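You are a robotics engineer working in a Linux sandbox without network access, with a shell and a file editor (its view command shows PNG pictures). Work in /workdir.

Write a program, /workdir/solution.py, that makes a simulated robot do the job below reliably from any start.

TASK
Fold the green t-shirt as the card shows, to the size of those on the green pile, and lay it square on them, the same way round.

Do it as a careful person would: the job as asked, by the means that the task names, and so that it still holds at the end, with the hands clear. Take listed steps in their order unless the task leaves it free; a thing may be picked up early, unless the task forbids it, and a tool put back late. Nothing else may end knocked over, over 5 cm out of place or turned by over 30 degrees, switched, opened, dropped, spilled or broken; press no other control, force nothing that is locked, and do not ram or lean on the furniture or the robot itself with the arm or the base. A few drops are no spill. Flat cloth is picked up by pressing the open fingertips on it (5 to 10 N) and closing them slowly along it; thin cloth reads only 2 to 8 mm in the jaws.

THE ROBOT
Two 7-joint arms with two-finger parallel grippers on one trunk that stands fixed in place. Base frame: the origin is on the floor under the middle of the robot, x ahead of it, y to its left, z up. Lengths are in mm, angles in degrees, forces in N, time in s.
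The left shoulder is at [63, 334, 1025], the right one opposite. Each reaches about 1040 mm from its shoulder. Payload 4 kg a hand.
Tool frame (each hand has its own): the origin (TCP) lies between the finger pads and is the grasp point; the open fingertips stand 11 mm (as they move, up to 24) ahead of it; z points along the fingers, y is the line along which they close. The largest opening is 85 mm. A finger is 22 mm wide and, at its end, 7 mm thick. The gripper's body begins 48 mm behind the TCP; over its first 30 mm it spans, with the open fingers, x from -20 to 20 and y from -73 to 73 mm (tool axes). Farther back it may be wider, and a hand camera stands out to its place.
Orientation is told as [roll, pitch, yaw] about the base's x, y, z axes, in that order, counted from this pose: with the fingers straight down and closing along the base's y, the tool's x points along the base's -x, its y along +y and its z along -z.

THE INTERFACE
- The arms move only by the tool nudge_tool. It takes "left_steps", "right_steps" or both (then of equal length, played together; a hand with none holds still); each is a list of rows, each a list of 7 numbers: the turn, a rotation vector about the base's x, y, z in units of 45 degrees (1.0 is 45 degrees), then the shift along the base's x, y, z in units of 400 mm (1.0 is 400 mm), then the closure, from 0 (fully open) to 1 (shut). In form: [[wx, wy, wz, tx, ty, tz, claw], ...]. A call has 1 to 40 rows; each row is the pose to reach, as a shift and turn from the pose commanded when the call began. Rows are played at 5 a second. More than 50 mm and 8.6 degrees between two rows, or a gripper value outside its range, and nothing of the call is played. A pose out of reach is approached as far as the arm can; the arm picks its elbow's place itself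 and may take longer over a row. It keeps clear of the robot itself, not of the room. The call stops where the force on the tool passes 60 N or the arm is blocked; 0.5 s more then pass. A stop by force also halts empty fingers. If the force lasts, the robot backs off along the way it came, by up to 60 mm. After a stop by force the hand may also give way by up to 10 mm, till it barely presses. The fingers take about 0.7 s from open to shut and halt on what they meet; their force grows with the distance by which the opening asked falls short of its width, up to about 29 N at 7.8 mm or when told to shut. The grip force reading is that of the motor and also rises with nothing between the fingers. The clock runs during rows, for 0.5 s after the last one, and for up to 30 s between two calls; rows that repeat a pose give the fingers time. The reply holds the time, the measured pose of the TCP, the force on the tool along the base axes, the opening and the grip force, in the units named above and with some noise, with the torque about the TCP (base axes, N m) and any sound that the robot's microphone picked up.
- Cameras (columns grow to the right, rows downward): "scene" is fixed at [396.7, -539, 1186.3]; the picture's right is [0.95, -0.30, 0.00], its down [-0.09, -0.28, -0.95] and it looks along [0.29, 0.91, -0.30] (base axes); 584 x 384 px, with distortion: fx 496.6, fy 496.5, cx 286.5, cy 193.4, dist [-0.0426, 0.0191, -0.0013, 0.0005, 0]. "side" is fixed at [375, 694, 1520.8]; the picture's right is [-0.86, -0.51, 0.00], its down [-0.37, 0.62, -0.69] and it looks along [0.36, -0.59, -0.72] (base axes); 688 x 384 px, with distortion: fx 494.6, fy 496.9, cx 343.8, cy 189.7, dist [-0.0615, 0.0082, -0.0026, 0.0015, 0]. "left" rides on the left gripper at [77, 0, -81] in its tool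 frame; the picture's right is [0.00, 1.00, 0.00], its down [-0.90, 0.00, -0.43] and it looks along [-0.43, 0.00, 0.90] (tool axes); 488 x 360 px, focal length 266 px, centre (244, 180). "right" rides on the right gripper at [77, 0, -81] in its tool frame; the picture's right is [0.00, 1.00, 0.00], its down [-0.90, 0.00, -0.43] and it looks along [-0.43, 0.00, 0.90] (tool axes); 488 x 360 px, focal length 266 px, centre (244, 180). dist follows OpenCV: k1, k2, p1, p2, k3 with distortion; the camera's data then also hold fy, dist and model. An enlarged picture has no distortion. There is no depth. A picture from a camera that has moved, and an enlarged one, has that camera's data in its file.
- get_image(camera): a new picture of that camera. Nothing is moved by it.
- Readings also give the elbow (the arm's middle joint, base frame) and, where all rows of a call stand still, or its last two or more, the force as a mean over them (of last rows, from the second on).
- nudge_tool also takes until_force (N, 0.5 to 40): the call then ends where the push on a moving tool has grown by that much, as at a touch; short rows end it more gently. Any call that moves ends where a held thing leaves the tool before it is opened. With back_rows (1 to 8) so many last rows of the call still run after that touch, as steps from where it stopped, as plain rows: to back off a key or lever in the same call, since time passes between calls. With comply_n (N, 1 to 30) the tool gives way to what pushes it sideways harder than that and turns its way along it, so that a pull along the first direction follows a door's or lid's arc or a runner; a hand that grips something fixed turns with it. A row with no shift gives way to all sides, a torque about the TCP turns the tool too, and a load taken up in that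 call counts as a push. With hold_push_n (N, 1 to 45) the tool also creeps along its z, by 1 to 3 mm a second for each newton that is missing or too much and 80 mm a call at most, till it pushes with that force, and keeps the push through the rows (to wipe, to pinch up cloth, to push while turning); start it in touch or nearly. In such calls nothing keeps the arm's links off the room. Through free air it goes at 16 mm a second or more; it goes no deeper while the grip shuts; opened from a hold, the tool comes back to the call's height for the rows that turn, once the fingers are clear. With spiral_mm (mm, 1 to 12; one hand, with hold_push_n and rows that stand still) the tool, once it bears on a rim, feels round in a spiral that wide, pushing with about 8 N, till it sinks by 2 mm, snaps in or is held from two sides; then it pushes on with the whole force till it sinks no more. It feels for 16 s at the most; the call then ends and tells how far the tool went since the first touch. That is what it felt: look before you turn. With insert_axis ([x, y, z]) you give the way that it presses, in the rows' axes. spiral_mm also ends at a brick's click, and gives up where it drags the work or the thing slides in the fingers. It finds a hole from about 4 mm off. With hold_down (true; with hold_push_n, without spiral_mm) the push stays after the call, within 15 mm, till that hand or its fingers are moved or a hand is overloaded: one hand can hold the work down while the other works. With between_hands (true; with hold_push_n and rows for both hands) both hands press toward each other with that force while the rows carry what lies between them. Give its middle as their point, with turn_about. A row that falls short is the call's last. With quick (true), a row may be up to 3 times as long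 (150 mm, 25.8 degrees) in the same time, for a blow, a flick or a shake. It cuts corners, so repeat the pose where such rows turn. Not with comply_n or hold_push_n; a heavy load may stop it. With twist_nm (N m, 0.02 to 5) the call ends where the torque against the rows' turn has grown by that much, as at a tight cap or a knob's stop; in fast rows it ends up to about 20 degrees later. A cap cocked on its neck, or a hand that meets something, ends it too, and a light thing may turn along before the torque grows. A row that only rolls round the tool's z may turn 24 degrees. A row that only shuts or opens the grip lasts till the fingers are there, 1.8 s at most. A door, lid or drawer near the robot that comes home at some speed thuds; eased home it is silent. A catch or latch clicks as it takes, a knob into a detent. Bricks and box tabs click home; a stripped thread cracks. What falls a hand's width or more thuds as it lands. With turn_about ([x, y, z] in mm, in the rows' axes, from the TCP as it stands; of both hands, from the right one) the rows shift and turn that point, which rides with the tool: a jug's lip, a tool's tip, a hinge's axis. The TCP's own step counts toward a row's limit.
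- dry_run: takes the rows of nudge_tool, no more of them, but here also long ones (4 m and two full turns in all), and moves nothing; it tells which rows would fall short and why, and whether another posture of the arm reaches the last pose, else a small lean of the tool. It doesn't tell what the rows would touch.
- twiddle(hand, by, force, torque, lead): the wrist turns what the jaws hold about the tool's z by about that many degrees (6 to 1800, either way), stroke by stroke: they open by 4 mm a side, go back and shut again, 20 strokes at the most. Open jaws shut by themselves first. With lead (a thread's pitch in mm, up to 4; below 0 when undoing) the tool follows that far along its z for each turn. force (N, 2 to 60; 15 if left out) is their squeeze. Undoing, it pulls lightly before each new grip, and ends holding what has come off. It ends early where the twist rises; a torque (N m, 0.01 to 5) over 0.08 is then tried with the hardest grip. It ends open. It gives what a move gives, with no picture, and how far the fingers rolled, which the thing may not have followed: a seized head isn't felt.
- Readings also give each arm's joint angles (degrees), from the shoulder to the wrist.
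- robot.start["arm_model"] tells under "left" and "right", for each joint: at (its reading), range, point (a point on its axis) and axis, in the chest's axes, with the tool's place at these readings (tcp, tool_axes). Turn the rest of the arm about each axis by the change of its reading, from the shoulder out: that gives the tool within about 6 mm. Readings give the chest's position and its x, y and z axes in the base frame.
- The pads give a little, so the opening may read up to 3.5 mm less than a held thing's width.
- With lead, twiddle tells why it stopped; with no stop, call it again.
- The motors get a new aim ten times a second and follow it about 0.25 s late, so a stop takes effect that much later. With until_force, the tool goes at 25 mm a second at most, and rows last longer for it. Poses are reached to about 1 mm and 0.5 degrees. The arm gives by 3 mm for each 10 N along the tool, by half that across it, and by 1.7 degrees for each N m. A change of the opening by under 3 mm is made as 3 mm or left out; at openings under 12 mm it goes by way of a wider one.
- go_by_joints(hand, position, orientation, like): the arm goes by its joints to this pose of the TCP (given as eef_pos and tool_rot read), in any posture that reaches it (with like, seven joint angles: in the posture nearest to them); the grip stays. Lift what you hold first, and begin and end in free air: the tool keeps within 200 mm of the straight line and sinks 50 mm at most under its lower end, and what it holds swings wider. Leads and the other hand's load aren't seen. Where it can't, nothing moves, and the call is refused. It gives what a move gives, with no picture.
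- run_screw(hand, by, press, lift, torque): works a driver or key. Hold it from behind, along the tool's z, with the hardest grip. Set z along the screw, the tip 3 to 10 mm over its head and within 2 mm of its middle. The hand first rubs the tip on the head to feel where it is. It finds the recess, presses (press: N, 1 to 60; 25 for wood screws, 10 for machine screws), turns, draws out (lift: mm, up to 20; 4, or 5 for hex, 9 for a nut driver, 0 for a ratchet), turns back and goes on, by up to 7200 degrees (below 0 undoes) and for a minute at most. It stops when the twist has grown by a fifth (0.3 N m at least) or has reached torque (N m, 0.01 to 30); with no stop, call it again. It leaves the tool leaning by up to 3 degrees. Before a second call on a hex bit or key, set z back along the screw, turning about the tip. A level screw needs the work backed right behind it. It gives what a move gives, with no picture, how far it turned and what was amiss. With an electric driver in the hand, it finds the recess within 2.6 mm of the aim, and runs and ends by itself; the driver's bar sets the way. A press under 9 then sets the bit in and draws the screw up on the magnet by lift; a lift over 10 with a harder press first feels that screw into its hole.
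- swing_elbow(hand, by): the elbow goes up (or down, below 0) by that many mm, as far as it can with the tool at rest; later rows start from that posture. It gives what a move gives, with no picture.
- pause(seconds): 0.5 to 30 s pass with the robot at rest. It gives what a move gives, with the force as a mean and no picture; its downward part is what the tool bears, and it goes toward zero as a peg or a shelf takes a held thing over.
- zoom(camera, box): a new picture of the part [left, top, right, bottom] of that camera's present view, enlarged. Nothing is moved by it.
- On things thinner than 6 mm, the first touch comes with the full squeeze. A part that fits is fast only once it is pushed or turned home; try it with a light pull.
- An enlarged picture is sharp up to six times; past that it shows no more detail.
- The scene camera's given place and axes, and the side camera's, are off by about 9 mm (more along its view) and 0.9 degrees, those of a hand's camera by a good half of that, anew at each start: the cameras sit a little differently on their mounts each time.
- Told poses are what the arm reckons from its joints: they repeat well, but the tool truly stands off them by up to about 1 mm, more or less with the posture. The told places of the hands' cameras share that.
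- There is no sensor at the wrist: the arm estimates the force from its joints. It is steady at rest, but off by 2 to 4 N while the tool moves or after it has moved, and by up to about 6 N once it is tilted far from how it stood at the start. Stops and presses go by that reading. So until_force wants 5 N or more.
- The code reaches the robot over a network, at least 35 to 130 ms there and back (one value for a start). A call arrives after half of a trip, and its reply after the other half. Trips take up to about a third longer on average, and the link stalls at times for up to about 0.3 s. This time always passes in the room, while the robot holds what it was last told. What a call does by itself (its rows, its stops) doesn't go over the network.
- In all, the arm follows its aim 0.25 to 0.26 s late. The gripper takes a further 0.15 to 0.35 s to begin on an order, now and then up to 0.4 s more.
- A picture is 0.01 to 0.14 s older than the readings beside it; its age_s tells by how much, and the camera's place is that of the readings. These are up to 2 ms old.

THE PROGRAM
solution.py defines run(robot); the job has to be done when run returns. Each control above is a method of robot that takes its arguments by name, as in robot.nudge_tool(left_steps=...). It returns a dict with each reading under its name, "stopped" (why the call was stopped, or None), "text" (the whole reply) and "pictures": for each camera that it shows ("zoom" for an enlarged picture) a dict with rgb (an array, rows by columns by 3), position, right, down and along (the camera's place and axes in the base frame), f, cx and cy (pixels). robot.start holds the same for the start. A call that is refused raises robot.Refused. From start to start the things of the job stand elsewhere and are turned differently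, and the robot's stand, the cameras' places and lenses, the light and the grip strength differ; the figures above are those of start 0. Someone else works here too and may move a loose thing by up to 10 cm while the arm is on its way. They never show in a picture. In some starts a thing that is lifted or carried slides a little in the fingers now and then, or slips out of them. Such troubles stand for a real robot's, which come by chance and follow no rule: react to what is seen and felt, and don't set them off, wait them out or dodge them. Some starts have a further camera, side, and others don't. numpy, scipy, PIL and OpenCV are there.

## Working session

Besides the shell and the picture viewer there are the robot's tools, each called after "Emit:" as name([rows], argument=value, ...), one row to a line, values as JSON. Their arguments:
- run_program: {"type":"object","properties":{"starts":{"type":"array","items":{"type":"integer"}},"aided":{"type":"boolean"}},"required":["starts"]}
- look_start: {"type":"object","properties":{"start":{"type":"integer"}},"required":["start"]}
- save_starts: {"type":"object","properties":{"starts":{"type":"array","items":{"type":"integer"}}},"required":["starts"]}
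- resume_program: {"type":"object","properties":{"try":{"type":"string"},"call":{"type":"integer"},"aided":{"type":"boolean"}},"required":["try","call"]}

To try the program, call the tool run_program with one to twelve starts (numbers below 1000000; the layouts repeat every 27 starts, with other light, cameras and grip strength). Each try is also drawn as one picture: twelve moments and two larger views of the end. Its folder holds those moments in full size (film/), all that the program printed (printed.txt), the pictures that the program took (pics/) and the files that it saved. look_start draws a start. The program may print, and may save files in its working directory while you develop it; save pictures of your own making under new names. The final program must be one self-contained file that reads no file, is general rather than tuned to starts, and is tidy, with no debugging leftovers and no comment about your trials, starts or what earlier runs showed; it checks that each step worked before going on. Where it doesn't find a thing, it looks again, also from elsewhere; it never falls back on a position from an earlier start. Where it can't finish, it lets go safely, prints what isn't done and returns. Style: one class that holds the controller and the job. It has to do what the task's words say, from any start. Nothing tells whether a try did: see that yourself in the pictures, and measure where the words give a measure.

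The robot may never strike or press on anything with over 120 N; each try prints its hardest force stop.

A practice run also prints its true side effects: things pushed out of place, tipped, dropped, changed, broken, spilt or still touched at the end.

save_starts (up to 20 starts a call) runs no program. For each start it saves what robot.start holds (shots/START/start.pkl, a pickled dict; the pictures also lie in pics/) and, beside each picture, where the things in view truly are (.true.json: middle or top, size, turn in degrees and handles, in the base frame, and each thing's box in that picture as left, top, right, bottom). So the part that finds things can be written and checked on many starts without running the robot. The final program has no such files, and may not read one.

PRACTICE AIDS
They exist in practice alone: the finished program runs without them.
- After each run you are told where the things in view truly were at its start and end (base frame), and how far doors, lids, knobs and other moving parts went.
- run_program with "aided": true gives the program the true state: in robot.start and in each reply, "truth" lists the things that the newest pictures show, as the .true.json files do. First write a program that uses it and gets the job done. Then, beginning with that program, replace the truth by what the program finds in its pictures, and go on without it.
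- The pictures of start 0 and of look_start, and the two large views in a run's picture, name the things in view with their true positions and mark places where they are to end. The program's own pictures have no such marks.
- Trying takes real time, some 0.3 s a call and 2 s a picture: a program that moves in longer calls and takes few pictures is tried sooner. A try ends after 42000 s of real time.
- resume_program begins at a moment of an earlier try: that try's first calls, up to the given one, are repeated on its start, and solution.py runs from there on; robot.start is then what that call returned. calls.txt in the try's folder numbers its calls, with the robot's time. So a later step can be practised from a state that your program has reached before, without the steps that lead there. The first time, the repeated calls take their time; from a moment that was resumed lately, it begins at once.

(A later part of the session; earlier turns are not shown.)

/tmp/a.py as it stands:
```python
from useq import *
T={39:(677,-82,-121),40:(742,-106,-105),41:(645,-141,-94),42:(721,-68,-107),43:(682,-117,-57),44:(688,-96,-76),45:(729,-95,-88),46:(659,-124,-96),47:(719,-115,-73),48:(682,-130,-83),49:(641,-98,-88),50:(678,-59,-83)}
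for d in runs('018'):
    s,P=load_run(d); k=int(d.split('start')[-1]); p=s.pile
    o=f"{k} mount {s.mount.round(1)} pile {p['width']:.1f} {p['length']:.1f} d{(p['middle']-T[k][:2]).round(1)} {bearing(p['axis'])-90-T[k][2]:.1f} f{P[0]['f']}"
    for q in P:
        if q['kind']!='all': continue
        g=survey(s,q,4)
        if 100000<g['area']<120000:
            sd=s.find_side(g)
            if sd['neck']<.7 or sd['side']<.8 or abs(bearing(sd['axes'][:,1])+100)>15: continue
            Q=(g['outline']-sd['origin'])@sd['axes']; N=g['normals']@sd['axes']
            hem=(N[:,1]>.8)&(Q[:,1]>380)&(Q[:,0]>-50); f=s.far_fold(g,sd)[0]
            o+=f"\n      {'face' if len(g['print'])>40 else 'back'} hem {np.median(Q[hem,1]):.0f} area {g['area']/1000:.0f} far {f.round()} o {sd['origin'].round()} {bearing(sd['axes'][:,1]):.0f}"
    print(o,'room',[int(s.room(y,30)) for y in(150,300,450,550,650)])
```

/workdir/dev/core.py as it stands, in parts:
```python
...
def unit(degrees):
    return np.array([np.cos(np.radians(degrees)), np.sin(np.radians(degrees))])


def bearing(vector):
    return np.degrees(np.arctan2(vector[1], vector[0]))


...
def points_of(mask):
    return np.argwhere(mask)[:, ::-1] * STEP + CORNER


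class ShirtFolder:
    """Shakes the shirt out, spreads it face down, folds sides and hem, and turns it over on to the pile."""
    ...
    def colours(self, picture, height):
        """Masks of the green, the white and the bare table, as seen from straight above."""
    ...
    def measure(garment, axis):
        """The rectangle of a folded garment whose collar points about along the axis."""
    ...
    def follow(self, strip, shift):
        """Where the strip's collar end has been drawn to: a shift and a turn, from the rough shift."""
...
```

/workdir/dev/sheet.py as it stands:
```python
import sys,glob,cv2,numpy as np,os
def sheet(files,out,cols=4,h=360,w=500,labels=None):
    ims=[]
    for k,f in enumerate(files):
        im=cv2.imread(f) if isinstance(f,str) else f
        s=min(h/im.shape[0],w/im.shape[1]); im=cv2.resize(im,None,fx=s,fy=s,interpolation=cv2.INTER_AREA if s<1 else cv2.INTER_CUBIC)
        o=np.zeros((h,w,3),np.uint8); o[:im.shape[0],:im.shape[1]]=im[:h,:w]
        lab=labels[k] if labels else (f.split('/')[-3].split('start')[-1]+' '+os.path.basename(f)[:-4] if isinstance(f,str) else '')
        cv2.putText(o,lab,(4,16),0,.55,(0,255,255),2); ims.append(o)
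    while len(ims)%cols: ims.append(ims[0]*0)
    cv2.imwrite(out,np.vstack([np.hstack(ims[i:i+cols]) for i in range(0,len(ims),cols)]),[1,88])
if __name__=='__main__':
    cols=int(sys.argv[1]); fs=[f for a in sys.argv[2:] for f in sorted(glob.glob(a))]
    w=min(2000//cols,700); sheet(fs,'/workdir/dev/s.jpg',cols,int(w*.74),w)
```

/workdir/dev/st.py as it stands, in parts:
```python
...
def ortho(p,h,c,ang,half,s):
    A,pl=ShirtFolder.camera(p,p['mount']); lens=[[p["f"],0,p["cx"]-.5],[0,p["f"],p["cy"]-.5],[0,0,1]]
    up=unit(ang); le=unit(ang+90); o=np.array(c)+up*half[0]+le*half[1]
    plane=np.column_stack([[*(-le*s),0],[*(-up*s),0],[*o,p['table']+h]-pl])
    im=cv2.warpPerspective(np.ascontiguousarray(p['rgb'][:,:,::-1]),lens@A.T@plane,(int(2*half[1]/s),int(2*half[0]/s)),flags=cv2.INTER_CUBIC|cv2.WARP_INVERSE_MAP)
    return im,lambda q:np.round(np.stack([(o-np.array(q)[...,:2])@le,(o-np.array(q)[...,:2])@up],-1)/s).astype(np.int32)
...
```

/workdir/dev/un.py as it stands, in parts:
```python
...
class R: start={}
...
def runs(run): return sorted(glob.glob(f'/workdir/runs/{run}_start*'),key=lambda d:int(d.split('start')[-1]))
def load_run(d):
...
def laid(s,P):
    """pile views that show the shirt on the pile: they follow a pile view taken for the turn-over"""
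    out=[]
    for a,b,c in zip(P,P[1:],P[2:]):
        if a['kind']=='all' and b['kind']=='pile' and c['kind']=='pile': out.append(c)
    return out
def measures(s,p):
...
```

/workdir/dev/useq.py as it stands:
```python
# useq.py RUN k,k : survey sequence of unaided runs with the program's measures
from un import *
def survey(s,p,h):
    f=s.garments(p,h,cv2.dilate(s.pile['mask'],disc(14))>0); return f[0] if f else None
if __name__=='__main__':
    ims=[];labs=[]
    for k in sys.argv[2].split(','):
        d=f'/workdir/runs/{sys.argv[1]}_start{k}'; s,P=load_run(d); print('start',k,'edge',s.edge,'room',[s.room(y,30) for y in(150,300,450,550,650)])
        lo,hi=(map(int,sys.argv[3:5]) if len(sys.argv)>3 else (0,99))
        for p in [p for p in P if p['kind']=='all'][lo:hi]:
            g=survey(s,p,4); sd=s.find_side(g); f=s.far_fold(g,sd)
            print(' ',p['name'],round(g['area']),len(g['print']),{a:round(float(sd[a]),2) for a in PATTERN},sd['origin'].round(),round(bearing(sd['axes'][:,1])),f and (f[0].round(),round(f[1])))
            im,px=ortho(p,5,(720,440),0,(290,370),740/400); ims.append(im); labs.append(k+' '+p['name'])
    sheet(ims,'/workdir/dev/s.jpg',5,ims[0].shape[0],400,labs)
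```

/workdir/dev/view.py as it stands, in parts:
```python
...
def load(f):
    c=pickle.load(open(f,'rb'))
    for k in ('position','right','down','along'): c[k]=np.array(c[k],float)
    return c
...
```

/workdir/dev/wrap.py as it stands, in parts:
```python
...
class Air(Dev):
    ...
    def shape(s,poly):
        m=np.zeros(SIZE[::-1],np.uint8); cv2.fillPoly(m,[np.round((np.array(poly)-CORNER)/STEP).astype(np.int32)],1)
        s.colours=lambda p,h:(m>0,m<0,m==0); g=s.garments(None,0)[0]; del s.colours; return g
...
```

```bash
cd /workdir/dev; cp /tmp/a.py uscale.py; python3 uscale.py
```

```text
39 mount [ 0.3  0.1 -0.2  5.4  0.7  4.1] pile 179.8 219.5 d[-0.7 -0.3] 0.7 f265.9
      face hem 419 area 108 far [96. 92.] o [778. 713.] -101
      back hem 426 area 111 far [90. 92.] o [785. 707.] -101 room [932, 890, 851, 854, 1200]
40 mount [-0.4  0.5 -0.2 -1.2  1.  -4.1] pile 179.7 219.5 d[-1.1  0.9] -0.0 f265.9
      back hem 427 area 114 far [95. 99.] o [782. 707.] -102
      back hem 424 area 109 far [92. 83.] o [787. 703.] -101 room [955, 946, 940, 1200, 1200]
41 mount [-0.4  0.1  0.3  5.9  2.6  9.5] pile 179.7 218.5 d[-2.3  1. ] 0.5 f265.9
      face hem 419 area 106 far [95. 78.] o [782. 711.] -103
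      back hem 426 area 113 far [91. 99.] o [786. 708.] -103 room [955, 937, 928, 1200, 1200]
42 mount [ 0.1  0.2 -0.6 -6.7  0.8 -1.3] pile 179.4 219.2 d[1.1 0.9] 0.3 f265.9
      back hem 427 area 110 far [96. 84.] o [783. 702.] -99 room [806, 839, 898, 931, 1200]
43 mount [-0.   0.1 -0.2 -2.1 -0.5  2.7] pile 181.6 222.0 d[1.8 2. ] 0.8 f265.9
      face hem 424 area 106 far [94. 74.] o [796. 711.] -101
      back hem 434 area 111 far [88. 90.] o [792. 713.] -101
      face hem 428 area 112 far [96. 89.] o [786. 703.] -100
      back hem 432 area 113 far [84. 97.] o [798. 714.] -102
      face hem 427 area 113 far [97. 94.] o [786. 708.] -101
      back hem 429 area 113 far [90. 96.] o [789. 710.] -101 room [938, 946, 953, 1200, 1200]
44 mount [ 0.1  0.1 -0.   1.6 -3.9 -2.2] pile 179.4 218.7 d[-1.1  2. ] 0.5 f265.9
      face hem 420 area 111 far [101.  94.] o [775. 721.] -103
      back hem 424 area 110 far [95. 82.] o [786. 706.] -101 room [884, 869, 857, 1200, 1200]
45 mount [-0.   0.2  0.3 -4.6 -3.9  4.7] pile 179.2 219.5 d[-0.9  1.4] 0.2 f265.9
      back hem 426 area 112 far [95. 91.] o [779. 707.] -100 room [943, 932, 923, 1001, 1200]
46 mount [ 0.5 -0.5  0.3 -1.   0.9 -0.7] pile 180.2 220.3 d[-0.8 -0.1] 0.5 f265.9
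      face hem 426 area 108 far [90. 85.] o [796. 706.] -103
      back hem 429 area 114 far [ 88. 102.] o [793. 715.] -104
      back hem 425 area 110 far [85. 90.] o [793. 711.] -102 room [878, 850, 851, 1200, 1200]
47 mount [ 0.1 -0.5  0.2  4.   1.4  2.7] pile 179.3 219.0 d[ 0.1 -0.7] 0.5 f265.9
      face hem 417 area 105 far [109.  65.] o [763. 710.] -94
      back hem 424 area 108 far [72. 95.] o [807. 708.] -105
      face hem 420 area 106 far [83. 89.] o [793. 707.] -101
      back hem 420 area 108 far [ 74. 101.] o [807. 712.] -105
      back hem 423 area 104 far [73. 82.] o [810. 703.] -103
      back hem 426 area 105 far [83. 78.] o [801. 704.] -101 room [907, 901, 1200, 1200, 1200]
48 mount [-0.3  0.2 -0.  -4.5  0.1  4.6] pile 180.2 220.1 d[-0.4  2.3] 0.0 f265.9
      face hem 423 area 111 far [101.  90.] o [775. 713.] -101
      back hem 426 area 112 far [ 84. 104.] o [793. 709.] -103 room [892, 931, 1200, 1200, 1200]
49 mount [ 0.   0.   0.4 -4.1  2.8  9.6] pile 180.1 219.5 d[-1.7 -0. ] 0.0 f265.9
      face hem 424 area 106 far [93. 72.] o [789. 702.] -101
      back hem 428 area 112 far [90. 97.] o [785. 712.] -102
      back hem 424 area 110 far [ 84. 100.] o [789. 702.] -103 room [944, 977, 1200, 1200, 1200]
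50 mount [ 0.1 -0.5 -0.   0.9  2.3  1.2] pile 180.0 219.9 d[-0.2  2.2] 0.3 f265.9
      face hem 420 area 109 far [98. 86.] o [779. 717.] -100
      back hem 425 area 112 far [ 82. 105.] o [795. 711.] -104
      face hem 425 area 118 far [ 38. 171.] o [828. 597.] -113
      back hem 420 area 111 far [88. 98.] o [787. 710.] -102 room [910, 913, 1200, 1200, 1200]
```

```bash
cd /workdir/dev; cat > upack.py <<'EOF'
# strip, packet and result side by side for each lay
from useq import *
ims=[];labs=[]; ks=sys.argv[2].split(',')
for k in ks:
    s,P=load_run(f'/workdir/runs/{sys.argv[1]}_start{k}')
    for L in laid(s,P):
        i=[q is L for q in P].index(True); al=[q for q in P[:i] if q['kind']=='all']
        pk=al[-1]; st=[q for q in al if 60000<survey(s,q,8)['area']<85000][-1]
        b=s.measure(survey(s,st,8),unit(78)); c=s.measure(survey(s,pk,15),unit(78)); m=measures(s,L)
        Q=(b['outline']-b['middle'])@np.column_stack([b['axis'],b['across']]); N=b['normals']@np.column_stack([b['axis'],b['across']])
        w=[[round(np.median(Q[(N[:,1]*sg>.7)&(abs(Q[:,0]-a)<35),1])) for sg in(1,-1)] for a in(140,0,-170)]
        print(k,L['name'],f"strip ax {bearing(b['axis']):.1f} L{b['length']:.0f} {w} packet ax {bearing(c['axis']):.1f} {c['width']:.0f}x{c['length']:.0f} out {c['out']:.0f}",{a:round(v) for a,v in m.items()})
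        ims+=[ortho(st,8,b['middle'],bearing(b['axis']),(225,120),450/330)[0],ortho(pk,18,c['middle'],bearing(c['axis']),(135,125),270/330)[0],ortho(L,56,s.pile['middle'],bearing(s.pile['axis']),(135,125),270/330)[0][:,::-1]]
rows=[np.hstack([cv2.resize(i,(i.shape[1],330)) for i in ims[j:j+3]]) for j in range(0,len(ims),3)]
sheet(rows,'s.jpg',2,400,960,['']*len(rows))
EOF
python3 upack.py 018 39,40,41,42,44,45,48
```

```text
39 121 strip ax 78.8 L430 [[89, -86], [88, -92], [92, -85]] packet ax 80.5 177x217 out 5 {'top': -2, 'foot': 3, 'left': 5, 'right': 0, 'turn': -2, 'neck_a': 0, 'neck_s': -2, 'ratio': 92}
40 120 strip ax 78.6 L431 [[90, -90], [92, -92], [92, -90]] packet ax 79.4 188x220 out 2 {'top': 6, 'foot': -1, 'left': 5, 'right': 20, 'turn': -2, 'neck_a': 9, 'neck_s': -15, 'ratio': 91}
40 195 strip ax 78.2 L430 [[90, -91], [88, -89], [84, -85]] packet ax 75.9 179x217 out 3 {'top': 12, 'foot': 2, 'left': 3, 'right': 4, 'turn': -4, 'neck_a': 9, 'neck_s': -8, 'ratio': 93}
41 120 strip ax 77.4 L430 [[93, -90], [92, -94], [97, -94]] packet ax 79.0 193x220 out 4 {'top': -4, 'foot': 6, 'left': 16, 'right': 6, 'turn': 0, 'neck_a': -2, 'neck_s': 2, 'ratio': 95}
42 121 strip ax 79.8 L427 [[89, -88], [89, -89], [84, -83]] packet ax 82.4 178x221 out 3 {'top': -6, 'foot': 9, 'left': 11, 'right': 4, 'turn': 0, 'neck_a': 0, 'neck_s': -3, 'ratio': 94}
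44 121 strip ax 77.4 L430 [[91, -89], [90, -92], [90, -86]] packet ax 78.6 182x221 out 6 {'top': -7, 'foot': 9, 'left': 15, 'right': 12, 'turn': -6, 'neck_a': -4, 'neck_s': -16, 'ratio': 90}
45 119 strip ax 78.4 L429 [[91, -88], [90, -93], [93, -90]] packet ax 80.2 185x222 out 3 {'top': -9, 'foot': 10, 'left': 9, 'right': 7, 'turn': -2, 'neck_a': -4, 'neck_s': -5, 'ratio': 92}
48 120 strip ax 78.7 L431 [[87, -83], [90, -91], [92, -88]] packet ax 80.6 181x225 out 5 {'top': 7, 'foot': 6, 'left': 19, 'right': 6, 'turn': 4, 'neck_a': 3, 'neck_s': 11, 'ratio': 97}
```

View /workdir/dev/s.jpg

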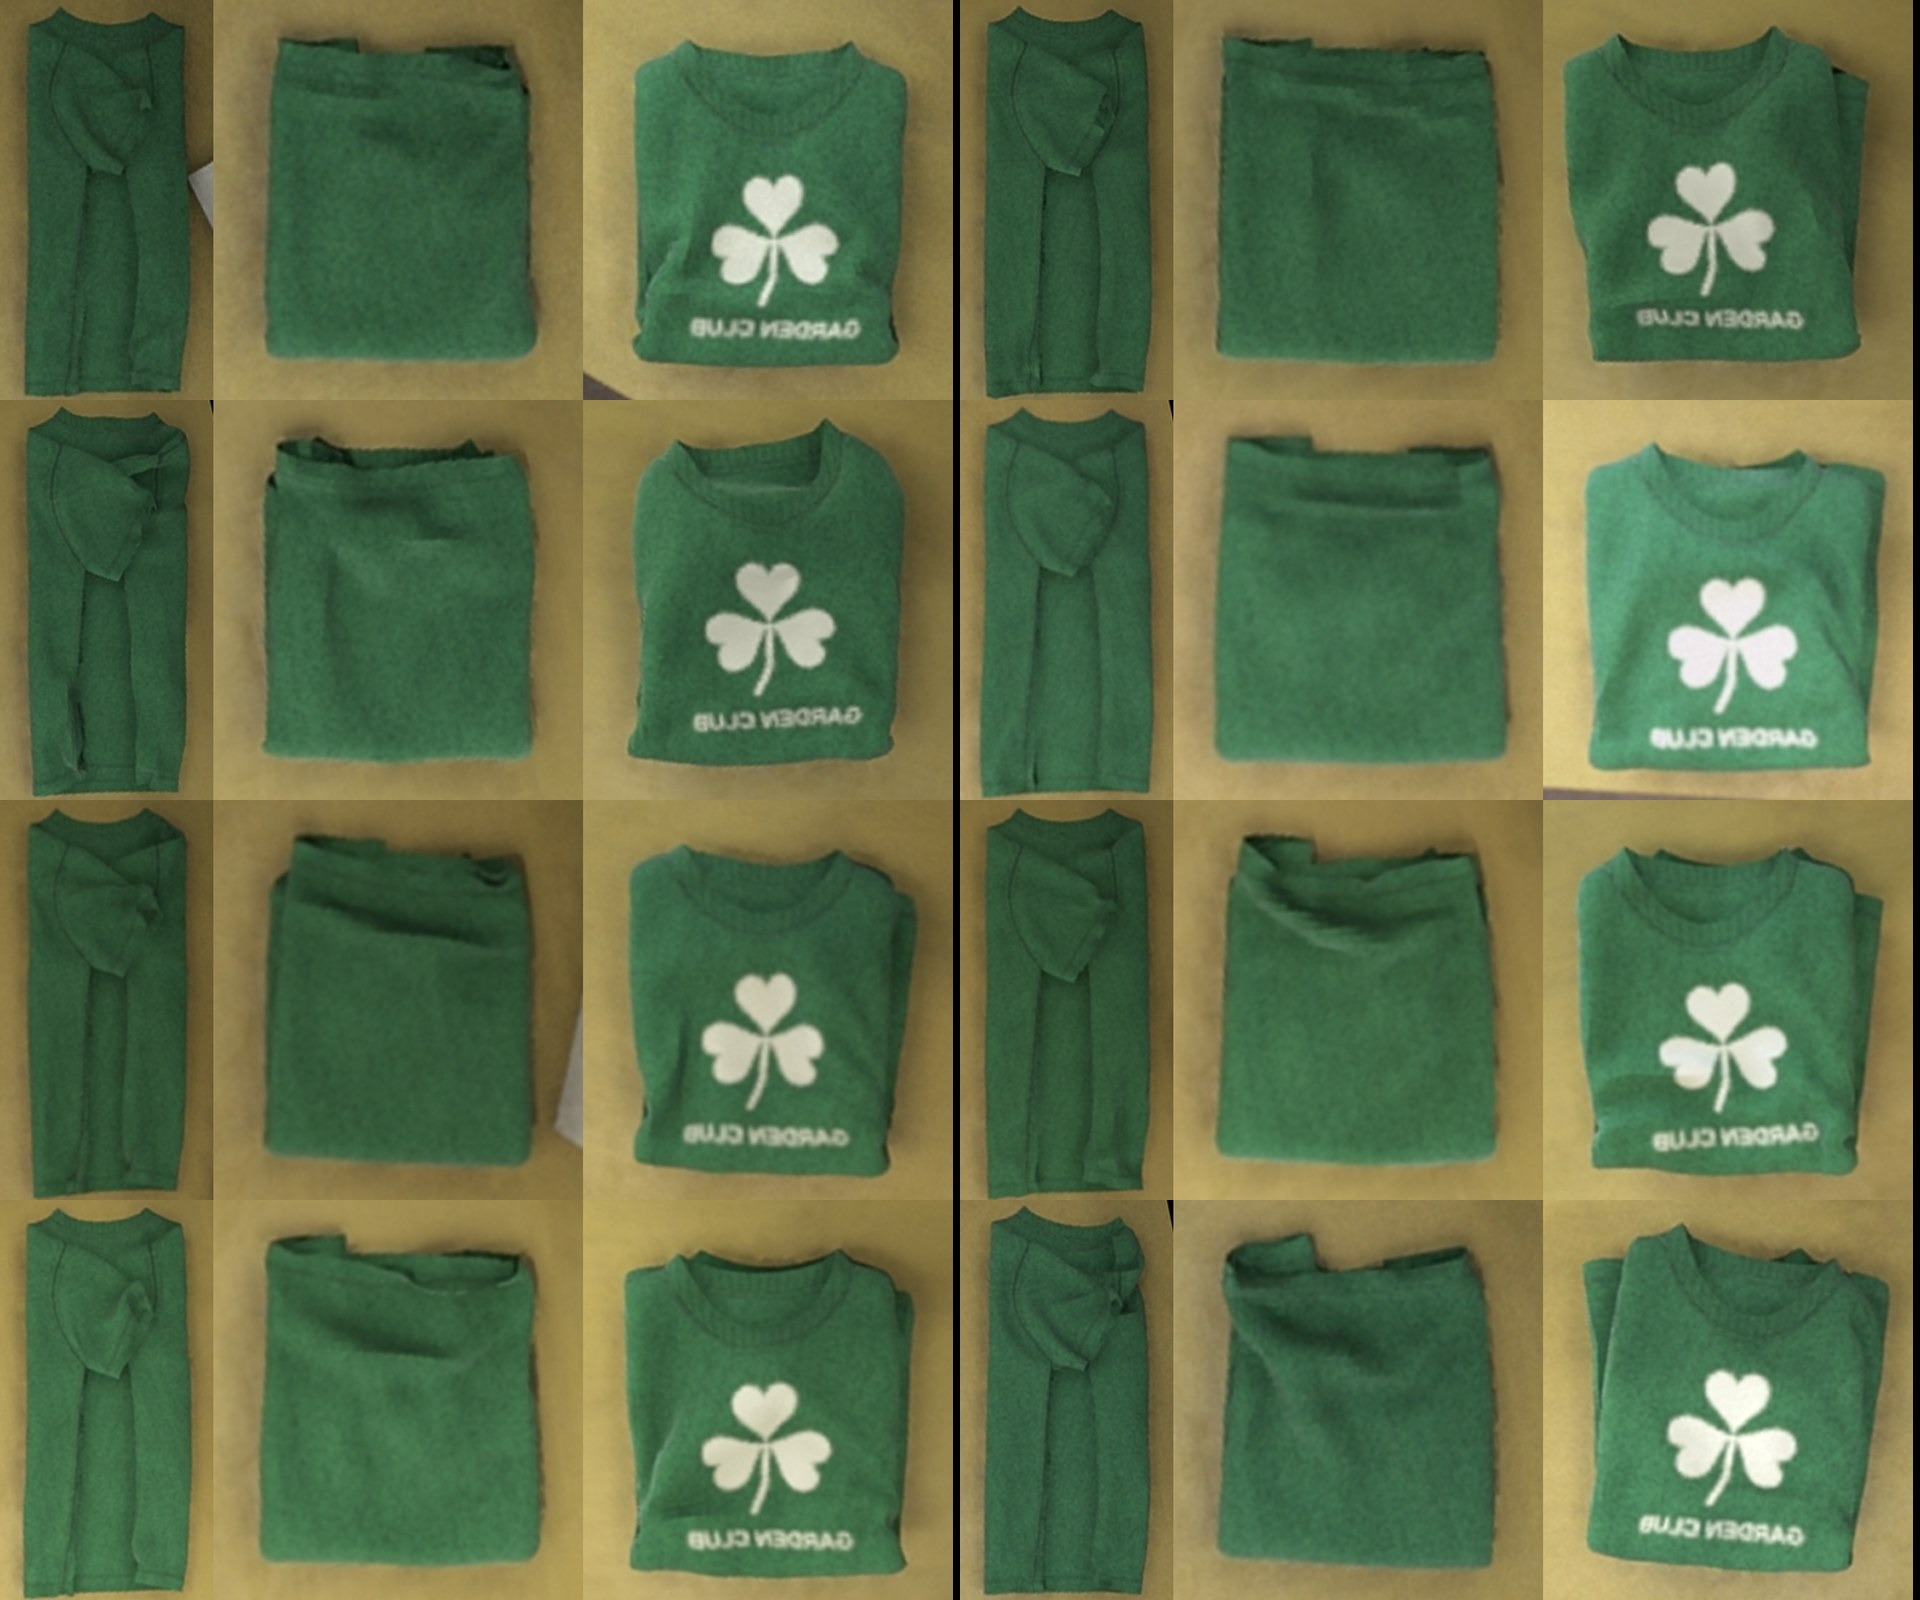

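```bash
cd /workdir/dev; python3 st.py 017 turn_end 0,1 6 raw
```

```text
(no output)
```

View /workdir/dev/s.jpg

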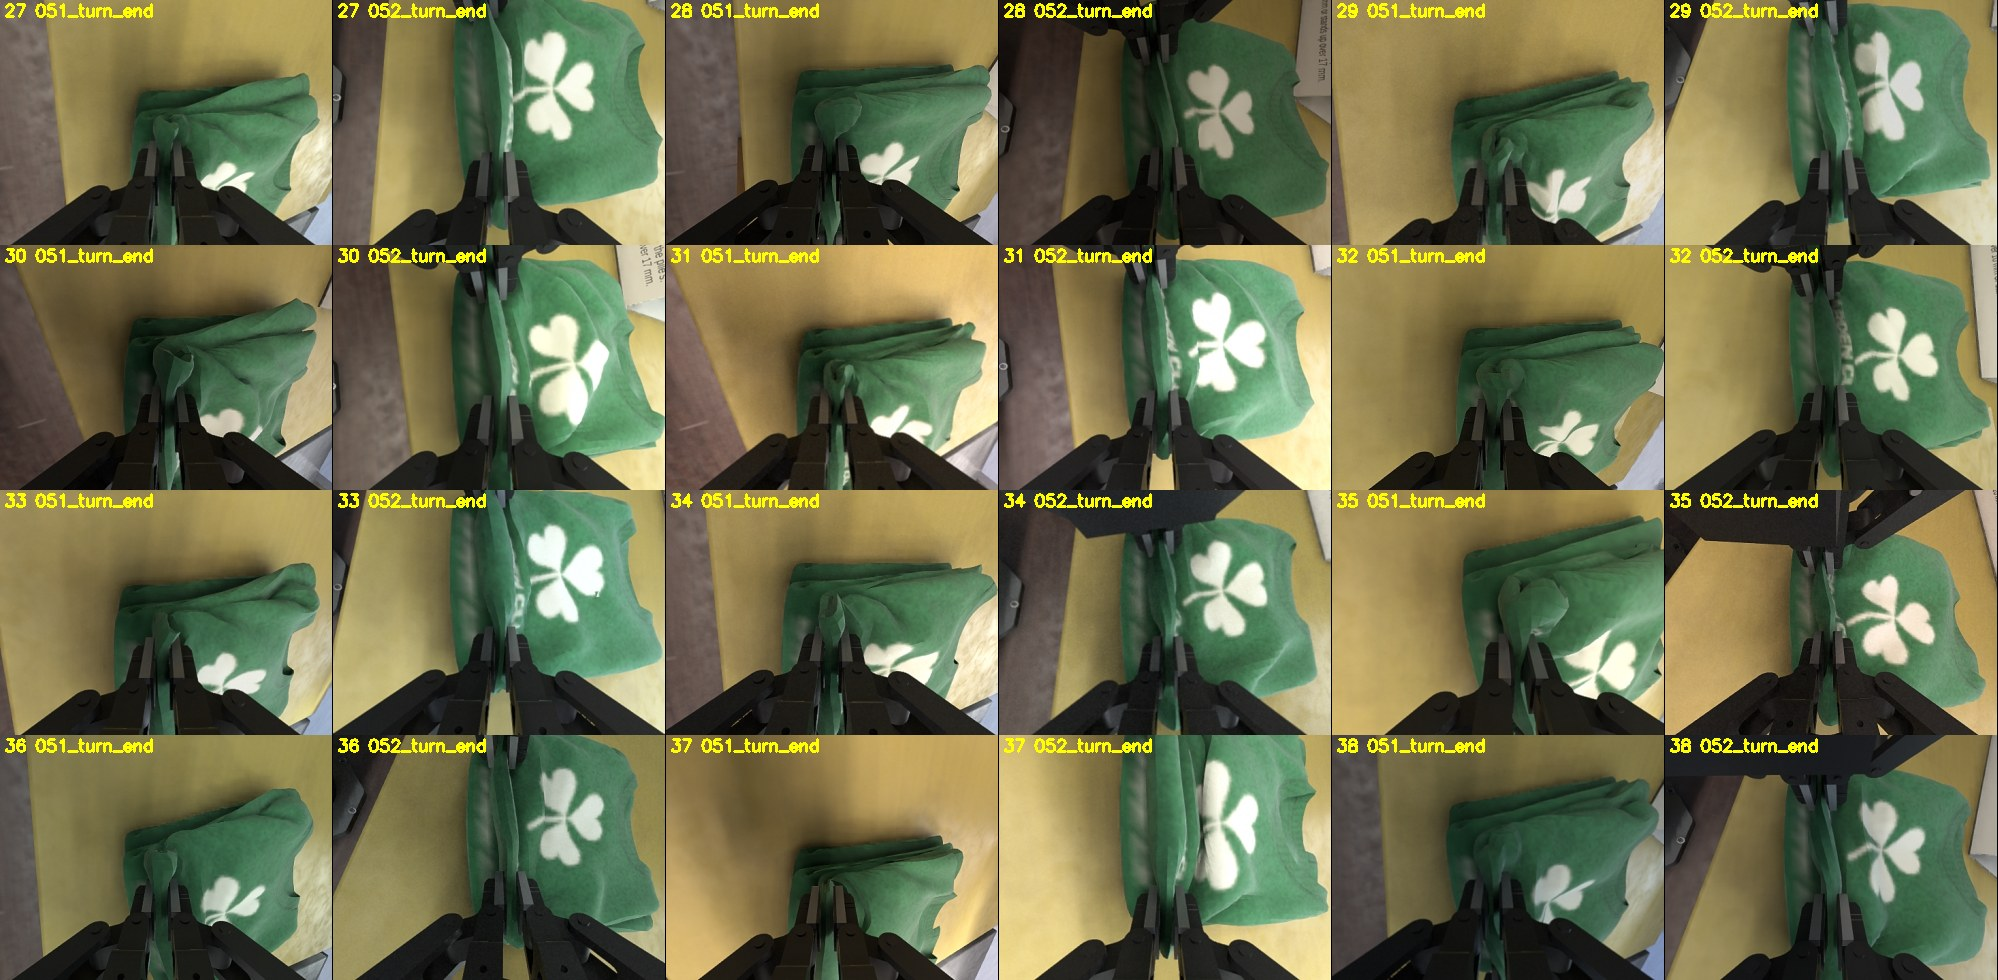

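```bash
cd /workdir/dev; cat > endv.py <<'EOF'
from un import *
from view import load
ims=[];labs=[]
for d in runs('017'):
    fs=sorted(glob.glob(d+'/my/*turn_end*')); zs=sorted(glob.glob(d+'/my/*turn_zoom*'))
    for f,z in zip(fs[1::2],zs):
        p=load(f); P=p['pile']; q=load(z); t=[t for t in q['truth'] if t['name']=='green t-shirt'][0]; A=np.column_stack([P['axis'],P['across']])
        im,px=ortho(p,62,P['middle'],bearing(P['axis']),(140,140),280/330); cv2.polylines(im,[px(P['outline'])],True,(0,0,255),1)
        cv2.circle(im,tuple(map(int,px(t['neck'][:2]))),4,(255,0,255),-1); ims.append(im); labs.append(d[-2:])
        s=ShirtFolder(R()); s.table=p['table']
        cloth,white,bare=s.colours(p,65); W=(points_of(white)-P['middle'])@A; W=W[(W[:,0]>-62)&(W[:,0]<70)&(abs(W[:,1])<80)]
        W0=(P['print']-P['middle'])@A; W0=W0[W0[:,0]>-65]
        print(d[-2:],'cam',((p['position'][:2]-P['middle'])@A).round(),round(p['position'][2]-782),'print',(W.mean(0)-W0.mean(0)).round(1),round(len(W)/len(W0),2),'neck',((t['neck'][:2]-P['middle'])@A).round())
sheet(ims,'s.jpg',6,330,330,labs)
EOF
python3 endv.py
```

```text
27 cam [-142.  -38.] 142 print [-3.  2.] 1.02 neck [92.  1.]
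28 cam [-142.  -35.] 143 print [-3.9 -3.7] 0.85 neck [ 95. -11.]
29 cam [-130.  -37.] 143 print [0.3 2.5] 0.88 neck [87.  3.]
30 cam [-138.  -36.] 143 print [ 14.7 -15.1] 1.12 neck [ 91. -18.]
31 cam [-140.  -33.] 144 print [ 0.1 -3.3] 0.94 neck [ 84. -15.]
32 cam [-146.  -35.] 141 print [ 8.9 -2.9] 1.01 neck [ 94. -21.]
33 cam [-132.  -38.] 145 print [14.   8.4] 1.1 neck [102.  11.]
34 cam [-136.  -40.] 143 print [6.6 8. ] 1.02 neck [91. 21.]
35 cam [-142.  -36.] 143 print [ 3.9 -9.9] 0.86 neck [ 95. -31.]
36 cam [-141.  -36.] 140 print [ 9.7 16.9] 1.05 neck [93.  6.]
37 cam [-136.  -41.] 140 print [ -5.6 -14.4] 0.75 neck [ 72. -24.]
38 cam [-140.  -31.] 145 print [-2.   1.7] 0.8 neck [84. -5.]
```

View /workdir/dev/s.jpg

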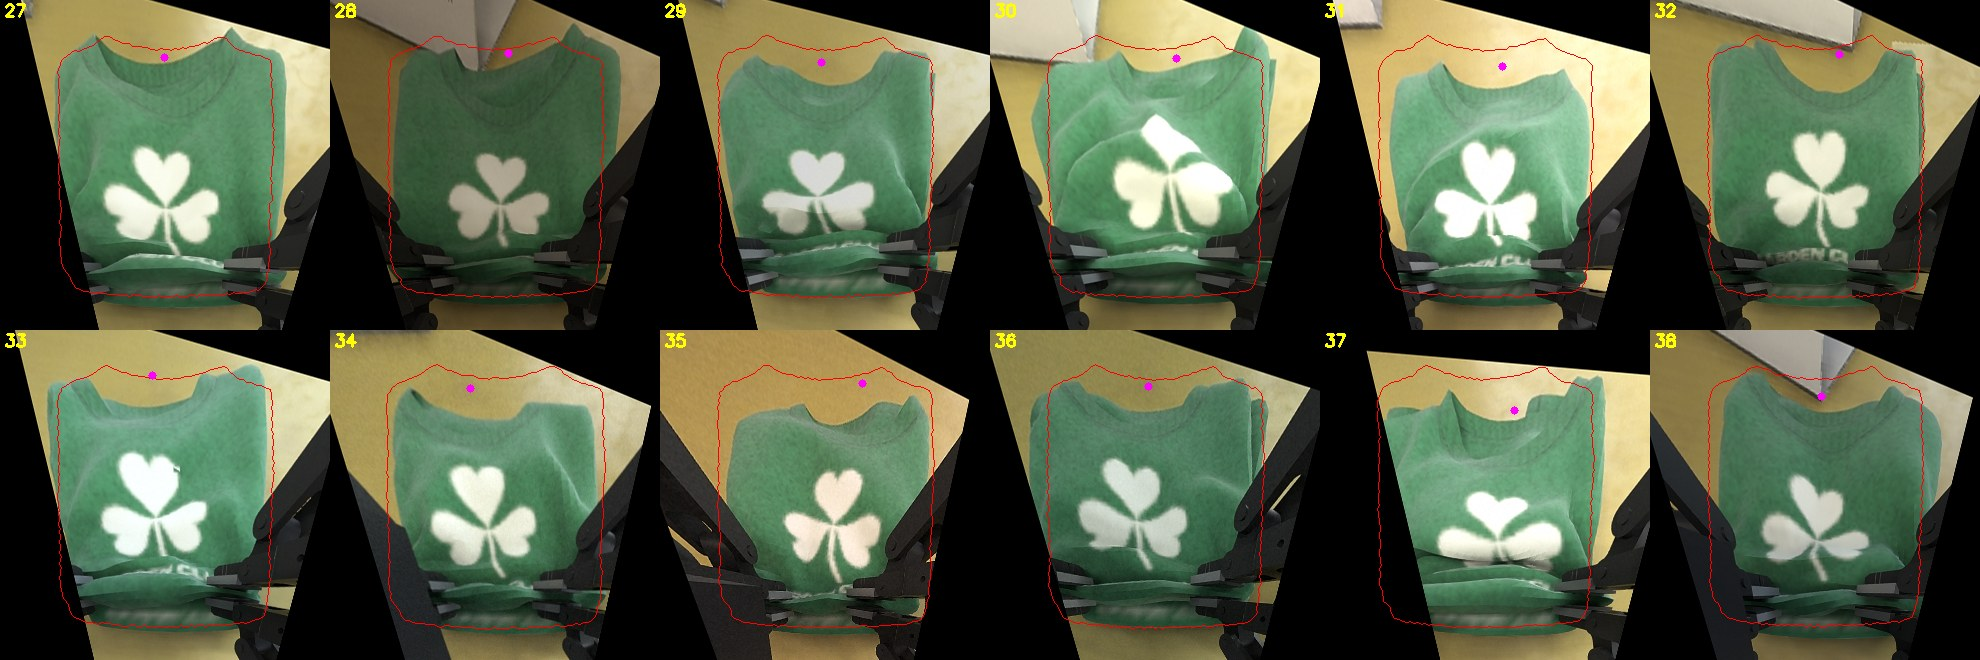

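```bash
cd /workdir/dev; cat > uskew.py <<'EOF'
from useq import *
rows=[]
for d in runs(sys.argv[1]):
    s,P=load_run(d); k=d[-2:]
    for L in laid(s,P):
        i=[q is L for q in P].index(True); al=[q for q in P[:i] if q['kind']=='all']
        pk=al[-1]; st=[q for q in al if 60000<survey(s,q,8)['area']<85000][-1]; gl=[q for q in P[:i] if q['kind']=='other'][-1]
        b=s.measure(survey(s,st,8),unit(78)); c=s.measure(survey(s,pk,15),unit(78)); m=measures(s,L)
        s.look=lambda:gl
        try: o,A=s.follow(b,c['middle']+c['axis']*110-b['middle']-b['axis']*215); rot=bearing(A[:,0])
        except RuntimeError: rot=np.nan
        def ends(b):
            F=np.column_stack([b['axis'],b['across']]); Q=(b['outline']-b['middle'])@F; N=b['normals']@F
            f=(N[:,0]<-.8)&(Q[:,0]<0)&(abs(Q[:,1])<75); sl=np.degrees(np.polyfit(Q[f,1],Q[f,0],1)[0])
            top=[Q[(abs(Q[:,1]-a)<12),0].max()-np.median(Q[f,0]) for a in(65,-65)]
            mid=(Q[:,0]>-90)&(Q[:,0]<70); sd=[np.degrees(np.polyfit(Q[mid&(N[:,1]*g>.8),0],Q[mid&(N[:,1]*g>.8),1],1)[0]) for g in(1,-1)]
            return sl,top,sd
        hs=ends(b)[0]; sl,top,sd=ends(c); ca=bearing(b['axis'])+rot
        r=[hs,rot,bearing(c['axis'])-ca,-sl+bearing(c['axis'])-ca,*top,*sd,c['length'],m['turn'],m['neck_s'],m['left'],m['right']]; rows.append(r); print(k,np.round(r,1).tolist())
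print('hemslope followrot packet-collar foldnormal-collar topnear topfar sidenear sidefar length turn neck left right')
rows=np.array(rows); print(np.nanmean(rows,0).round(1),np.nanstd(rows,0).round(1),sep='\n'); ok=~np.isnan(rows).any(1); print(np.corrcoef(rows[ok].T)[[9,10,11,12]].round(1))
EOF
python3 uskew.py 018
```

```text
39 [-2.3, 0.4, 1.2, 0.6, 217.0, 212.2, -1.2, 1.1, 217.0, -2.0, -2.2, 4.9, -0.3]
40 [-1.4, 0.9, -0.0, -1.2, 218.9, 210.9, -0.8, 0.7, 220.0, -2.0, -15.3, 4.6, 20.5]
40 [-1.7, -1.1, -1.2, -1.0, 216.8, 209.5, 0.7, -0.8, 216.7, -4.0, -7.9, 3.0, 3.9]
41 [-1.9, 1.3, 0.2, -0.2, 220.5, 213.0, -2.0, 2.2, 220.2, 0.0, 2.3, 15.6, 5.7]
42 [-3.5, 1.3, 1.3, -1.4, 220.9, 206.2, -1.1, 0.8, 221.0, 0.0, -3.1, 11.4, 3.7]
43 [-0.2, -0.0, 0.5, 0.0, 219.7, 219.1, -2.1, 2.0, 221.7, -4.0, -15.1, 6.5, 8.9]
44 [-3.0, 0.8, 0.4, -0.5, 221.6, 209.5, -2.8, 2.5, 221.2, -6.0, -15.6, 15.0, 12.0]
45 [-3.4, 1.5, 0.3, -0.4, 221.4, 211.5, -2.1, 2.3, 222.0, -2.0, -5.3, 8.9, 6.6]
46 [2.6, -1.6, 0.8, -0.8, 213.4, 222.0, -2.1, 1.7, 221.8, -6.0, -23.3, -0.7, 22.6]
46 [0.3, 0.3, -1.4, -2.1, 216.1, 221.1, -1.0, 0.9, 220.9, 2.0, 10.6, 13.8, 2.2]
47 [-1.2, 1.7, -1.1, -3.9, 215.6, 205.5, 0.2, -1.5, 215.4, 0.0, -3.6, -3.0, 11.3]
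48 [-0.3, -0.5, 2.4, -0.4, 220.8, 214.7, -3.1, 2.2, 224.7, 4.0, 11.4, 18.9, 5.9]
49 [1.1, -1.5, 1.5, -0.6, 209.9, 213.2, -2.3, 2.6, 213.9, -4.0, -20.5, 4.0, 14.1]
49 [-0.4, -1.1, 3.1, -1.8, 218.3, 206.1, -3.4, 2.7, 223.1, 2.0, 0.8, 11.3, 6.9]
50 [1.7, 1.1, 1.0, -1.8, 222.4, 218.4, -1.4, 1.2, 223.6, 6.0, 22.0, 21.3, 0.2]
50 [0.1, -1.8, 3.2, -0.6, 223.7, 212.3, -2.5, 2.1, 225.6, 4.0, 9.7, 17.9, 2.9]
hemslope followrot packet-collar foldnormal-collar topnear topfar sidenear sidefar length turn neck left right
[-8.000e-01  1.000e-01  8.000e-01 -1.000e+00  2.186e+02  2.128e+02
 -1.700e+00  1.400e+00  2.206e+02 -8.000e-01 -3.400e+00  9.600e+00
  7.900e+00]
[ 1.7  1.2  1.4  1.   3.5  5.   1.1  1.2  3.2  3.5 12.3  7.   6.5]
[[ 0.2  0.1  0.4 -0.3  0.5  0.  -0.1  0.   0.5  1.   0.9  0.7 -0.6]
 [ 0.1  0.2  0.2 -0.2  0.5  0.1 -0.  -0.   0.5  0.9  1.   0.7 -0.8]
 [-0.   0.1  0.4  0.2  0.7  0.2 -0.5  0.5  0.7  0.7  0.7  1.  -0.6]
 [ 0.2 -0.2 -0.1 -0.1 -0.4  0.1 -0.1  0.1 -0.2 -0.6 -0.8 -0.6  1. ]]
```

```bash
cd /workdir/runs; for k in 43 47; do ls 018_start$k/pics | grep png | tail -6 | tr '\n' ' '; echo; tail -32 018_start$k/calls.txt | tr '\n' ';'; echo; ls 018_start$k/film; done; tail -17 018_start44/calls.txt | tr '\n' ';'; grep -h -A4 "== turn_over" 017_start2[89]/log.txt 017_start3[0245]/log.txt | grep -v box | cut -c1-330
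```

```text
143_left.png 148_left.png 150_left.png 157_left.png 159_left.png 171_left.png 
107 305.6 s get_image;108 311.1 s nudge_tool;109 312.8 s nudge_tool;110 316.1 s nudge_tool;111 317.1 s nudge_tool;112 322.9 s nudge_tool;113 323.0 s get_image;114 325.0 s nudge_tool;115 326.4 s nudge_tool;116 327.8 s nudge_tool;117 333.4 s nudge_tool;118 333.4 s get_image;119 337.4 s nudge_tool;120 337.4 s get_image;121 342.3 s nudge_tool;122 343.5 s nudge_tool;123 350.7 s go_by_joints;124 354.3 s go_by_joints;125 356.4 s nudge_tool;126 356.5 s get_image;127 359.9 s nudge_tool;128 359.9 s get_image;129 366.2 s nudge_tool;130 367.2 s nudge_tool;131 371.4 s nudge_tool;132 372.3 s nudge_tool;133 378.1 s nudge_tool;134 381.2 s nudge_tool;135 382.2 s nudge_tool;136 384.4 s nudge_tool;137 389.5 s nudge_tool;138 389.6 s get_image;
00_0s.png
01_24s.png
02_44s.png
03_75s.png
04_96s.png
05_117s.png
06_159s.png
07_200s.png
08_243s.png
09_285s.png
10_342s.png
11_390s.png
164_left.png 169_left.png 171_left.png 178_left.png 180_left.png 192_left.png 
125 354.1 s get_image;126 359.0 s nudge_tool;127 360.1 s nudge_tool;128 364.0 s nudge_tool;129 365.6 s nudge_tool;130 371.6 s nudge_tool;131 371.6 s get_image;132 373.6 s nudge_tool;133 375.1 s nudge_tool;134 376.6 s nudge_tool;135 381.8 s nudge_tool;136 381.8 s get_image;137 385.4 s nudge_tool;138 385.4 s get_image;139 389.9 s nudge_tool;140 391.2 s nudge_tool;141 398.5 s go_by_joints;142 402.0 s go_by_joints;143 404.1 s nudge_tool;144 404.2 s get_image;145 407.8 s nudge_tool;146 407.8 s get_image;147 414.7 s nudge_tool;148 415.7 s nudge_tool;149 419.0 s nudge_tool;150 419.9 s nudge_tool;151 426.3 s nudge_tool;152 430.1 s nudge_tool;153 432.3 s nudge_tool;154 433.7 s nudge_tool;155 438.0 s nudge_tool;156 438.1 s get_image;
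00_0s.png
01_24s.png
02_53s.png
03_80s.png
04_103s.png
05_138s.png
06_170s.png
07_225s.png
08_266s.png
09_311s.png
10_391s.png
11_438s.png
78 224.3 s nudge_tool;79 226.5 s nudge_tool;80 228.7 s nudge_tool;81 234.1 s nudge_tool;82 234.2 s get_image;83 237.6 s nudge_tool;84 237.7 s get_image;85 242.2 s nudge_tool;86 243.4 s nudge_tool;87 246.6 s nudge_tool;88 247.6 s nudge_tool;89 253.6 s nudge_tool;90 256.8 s nudge_tool;91 259.0 s nudge_tool;92 260.4 s nudge_tool;93 264.8 s nudge_tool;94 264.9 s get_image;== turn_over
  #114 t=231.0 real=4079 l:[589.9, -32.0, 339.5, -34.6, 20.6, -14.1] F[-1.7, 1.3, -0.4] o85.3 j7=-24.4 r:[420.5, -429.4, 289.8, 0.1, 15.3, -0.1] F[-1.8, 0.4, 2.2] o85.3 j7=21.5 
  pinch {'left': ([738.6, 175.7], 172), 'right': ([646.4, 192.3], 172)} (44, 11, 36) {}
  #116 t=235.9 real=4094 l:[739.0, 176.4, 35.5, -8.0, 0.2, -0.2] F[-0.3, 1.7, 1.4] o43.7 j7=-19.2 r:[646.1, 191.4, 35.6, -8.0, 35.4, -5.1] F[0.0, 1.1, 1.6] o44.3 j7=-74.0 
--
== turn_over
  #114 t=239.2 real=4213 l:[631.8, -84.3, 339.9, -36.4, 19.9, -14.8] F[1.1, -1.6, 0.4] o85.2 j7=-19.3 r:[420.4, -429.5, 289.7, -0.1, 15.0, -0.0] F[-0.5, 0.4, 0.1] o85.2 j7=21.5 
  pinch {'left': ([743.4, 177.5], 170), 'right': ([631.6, 202.3], 170)} (54, 11, 30) {}
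  #116 t=244.1 real=4234 l:[743.4, 177.9, 35.7, -9.9, 0.3, 0.4] F[0.9, -0.4, 0.3] o53.5 j7=-19.4 r:[632.0, 202.6, 37.0, -10.1, 29.7, -5.6] F[0.9, 0.2, 1.3] o54.5 j7=-69.8 
--
== turn_over
  #114 t=233.5 real=4221 l:[590.8, -69.0, 340.9, -37.5, 19.9, -15.4] F[-0.6, -0.8, 0.3] o85.2 j7=-23.1 r:[420.4, -429.8, 290.1, 0.3, 15.1, -0.0] F[-0.3, -0.9, -2.4] o85.2 j7=21.8 
  pinch {'left': ([728.5, 182.0], 172), 'right': ([635.4, 197.2], 172)} (54, 11, 36) {}
  #116 t=238.4 real=4247 l:[728.2, 182.3, 36.0, -8.0, -0.1, -0.1] F[2.9, -0.5, 0.3] o53.2 j7=-21.3 r:[635.7, 197.8, 35.4, -8.0, 35.8, -4.8] F[-0.4, -0.2, -0.7] o53.2 j7=-75.9 
--
== turn_over
  #212 t=422.7 real=8736 l:[590.4, -69.1, 340.6, -37.1, 20.4, -15.0] F[-0.9, -0.6, -0.1] o85.2 j7=-26.9 r:[420.2, -430.1, 289.3, -0.0, 15.1, -0.2] F[-0.5, -1.8, -1.1] o85.2 j7=21.9 
  pinch {'left': ([728.5, 188.8], 169), 'right': ([641.4, 206.2], 169)} (54, 11, 36) {}
  #214 t=427.3 real=8756 l:[728.3, 188.6, 35.7, -11.6, -0.0, -0.1] F[0.4, -0.1, 0.6] o53.2 j7=-19.6 r:[641.5, 206.4, 36.7, -11.5, 35.2, -6.9] F[-1.2, -0.4, -1.2] o53.5 j7=-80.8 
--
== turn_over
  #114 t=246.5 real=4283 l:[674.2, -49.9, 339.5, -32.1, 21.2, -13.2] F[-0.5, 0.9, 0.6] o82.7 j7=-17.4 r:[419.9, -429.8, 289.6, -0.3, 15.0, -0.2] F[0.9, 1.9, 0.8] o84.8 j7=21.1 
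  pinch {'left': ([729.4, 173.6], 171), 'right': ([635.2, 191.8], 171)} (44, 11, 36) {}
  #116 t=250.9 real=4296 l:[730.1, 174.8, 37.0, -8.8, 0.1, -0.0] F[0.2, -0.4, 1.9] o44.0 j7=-22.2 r:[635.4, 193.1, 36.5, -9.1, 35.6, -5.6] F[-0.3, -0.7, -0.9] o44.0 j7=-77.7 
--
== turn_over
  #114 t=240.3 real=4195 l:[604.2, -98.1, 340.2, -38.2, 19.8, -15.6] F[-1.0, 0.4, -0.1] o85.1 j7=-17.1 r:[419.8, -430.0, 289.7, -0.3, 14.9, 0.1] F[0.2, -0.6, -1.7] o85.1 j7=21.7 
  pinch {'left': ([756.6, 177.6], 171), 'right': ([662.7, 198.7], 171)} (54, 11, 36) {}
  #116 t=245.2 real=4215 l:[756.8, 178.3, 37.1, -8.6, 2.8, -0.3] F[-1.7, 0.8, 2.6] o53.6 j7=-16.9 r:[663.2, 199.9, 38.2, -8.2, 35.7, -5.3] F[1.4, -0.4, 2.3] o53.6 j7=-70.8 
--
== turn_over
  #114 t=237.1 real=4416 l:[649.0, -44.8, 340.9, -32.9, 21.0, -13.4] F[0.0, 1.9, -0.8] o84.6 j7=-21.1 r:[420.0, -429.3, 288.8, -0.2, 15.0, 0.1] F[-0.4, -1.6, -0.2] o85.0 j7=21.2 
  pinch {'left': ([714.0, 177.7], 171), 'right': ([641.1, 195.8], 171)} (48, 11, 40) {}
  #116 t=242.8 real=4483 l:[713.3, 176.9, 36.0, -9.2, -0.0, -0.1] F[0.7, 3.2, -0.8] o48.0 j7=-24.9 r:[640.6, 195.4, 36.2, -8.8, 39.6, -6.6] F[2.0, -0.5, 0.3] o47.2 j7=-75.3 
```

```bash
cd /workdir/dev; python3 - <<'EOF'
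from sheet import sheet
sheet(['/workdir/runs/018_start43/film/10_342s.png','/workdir/runs/018_start47/film/10_391s.png'],'s.jpg',2,620,950,['43','47'])
EOF
```

```text
(no output)
```

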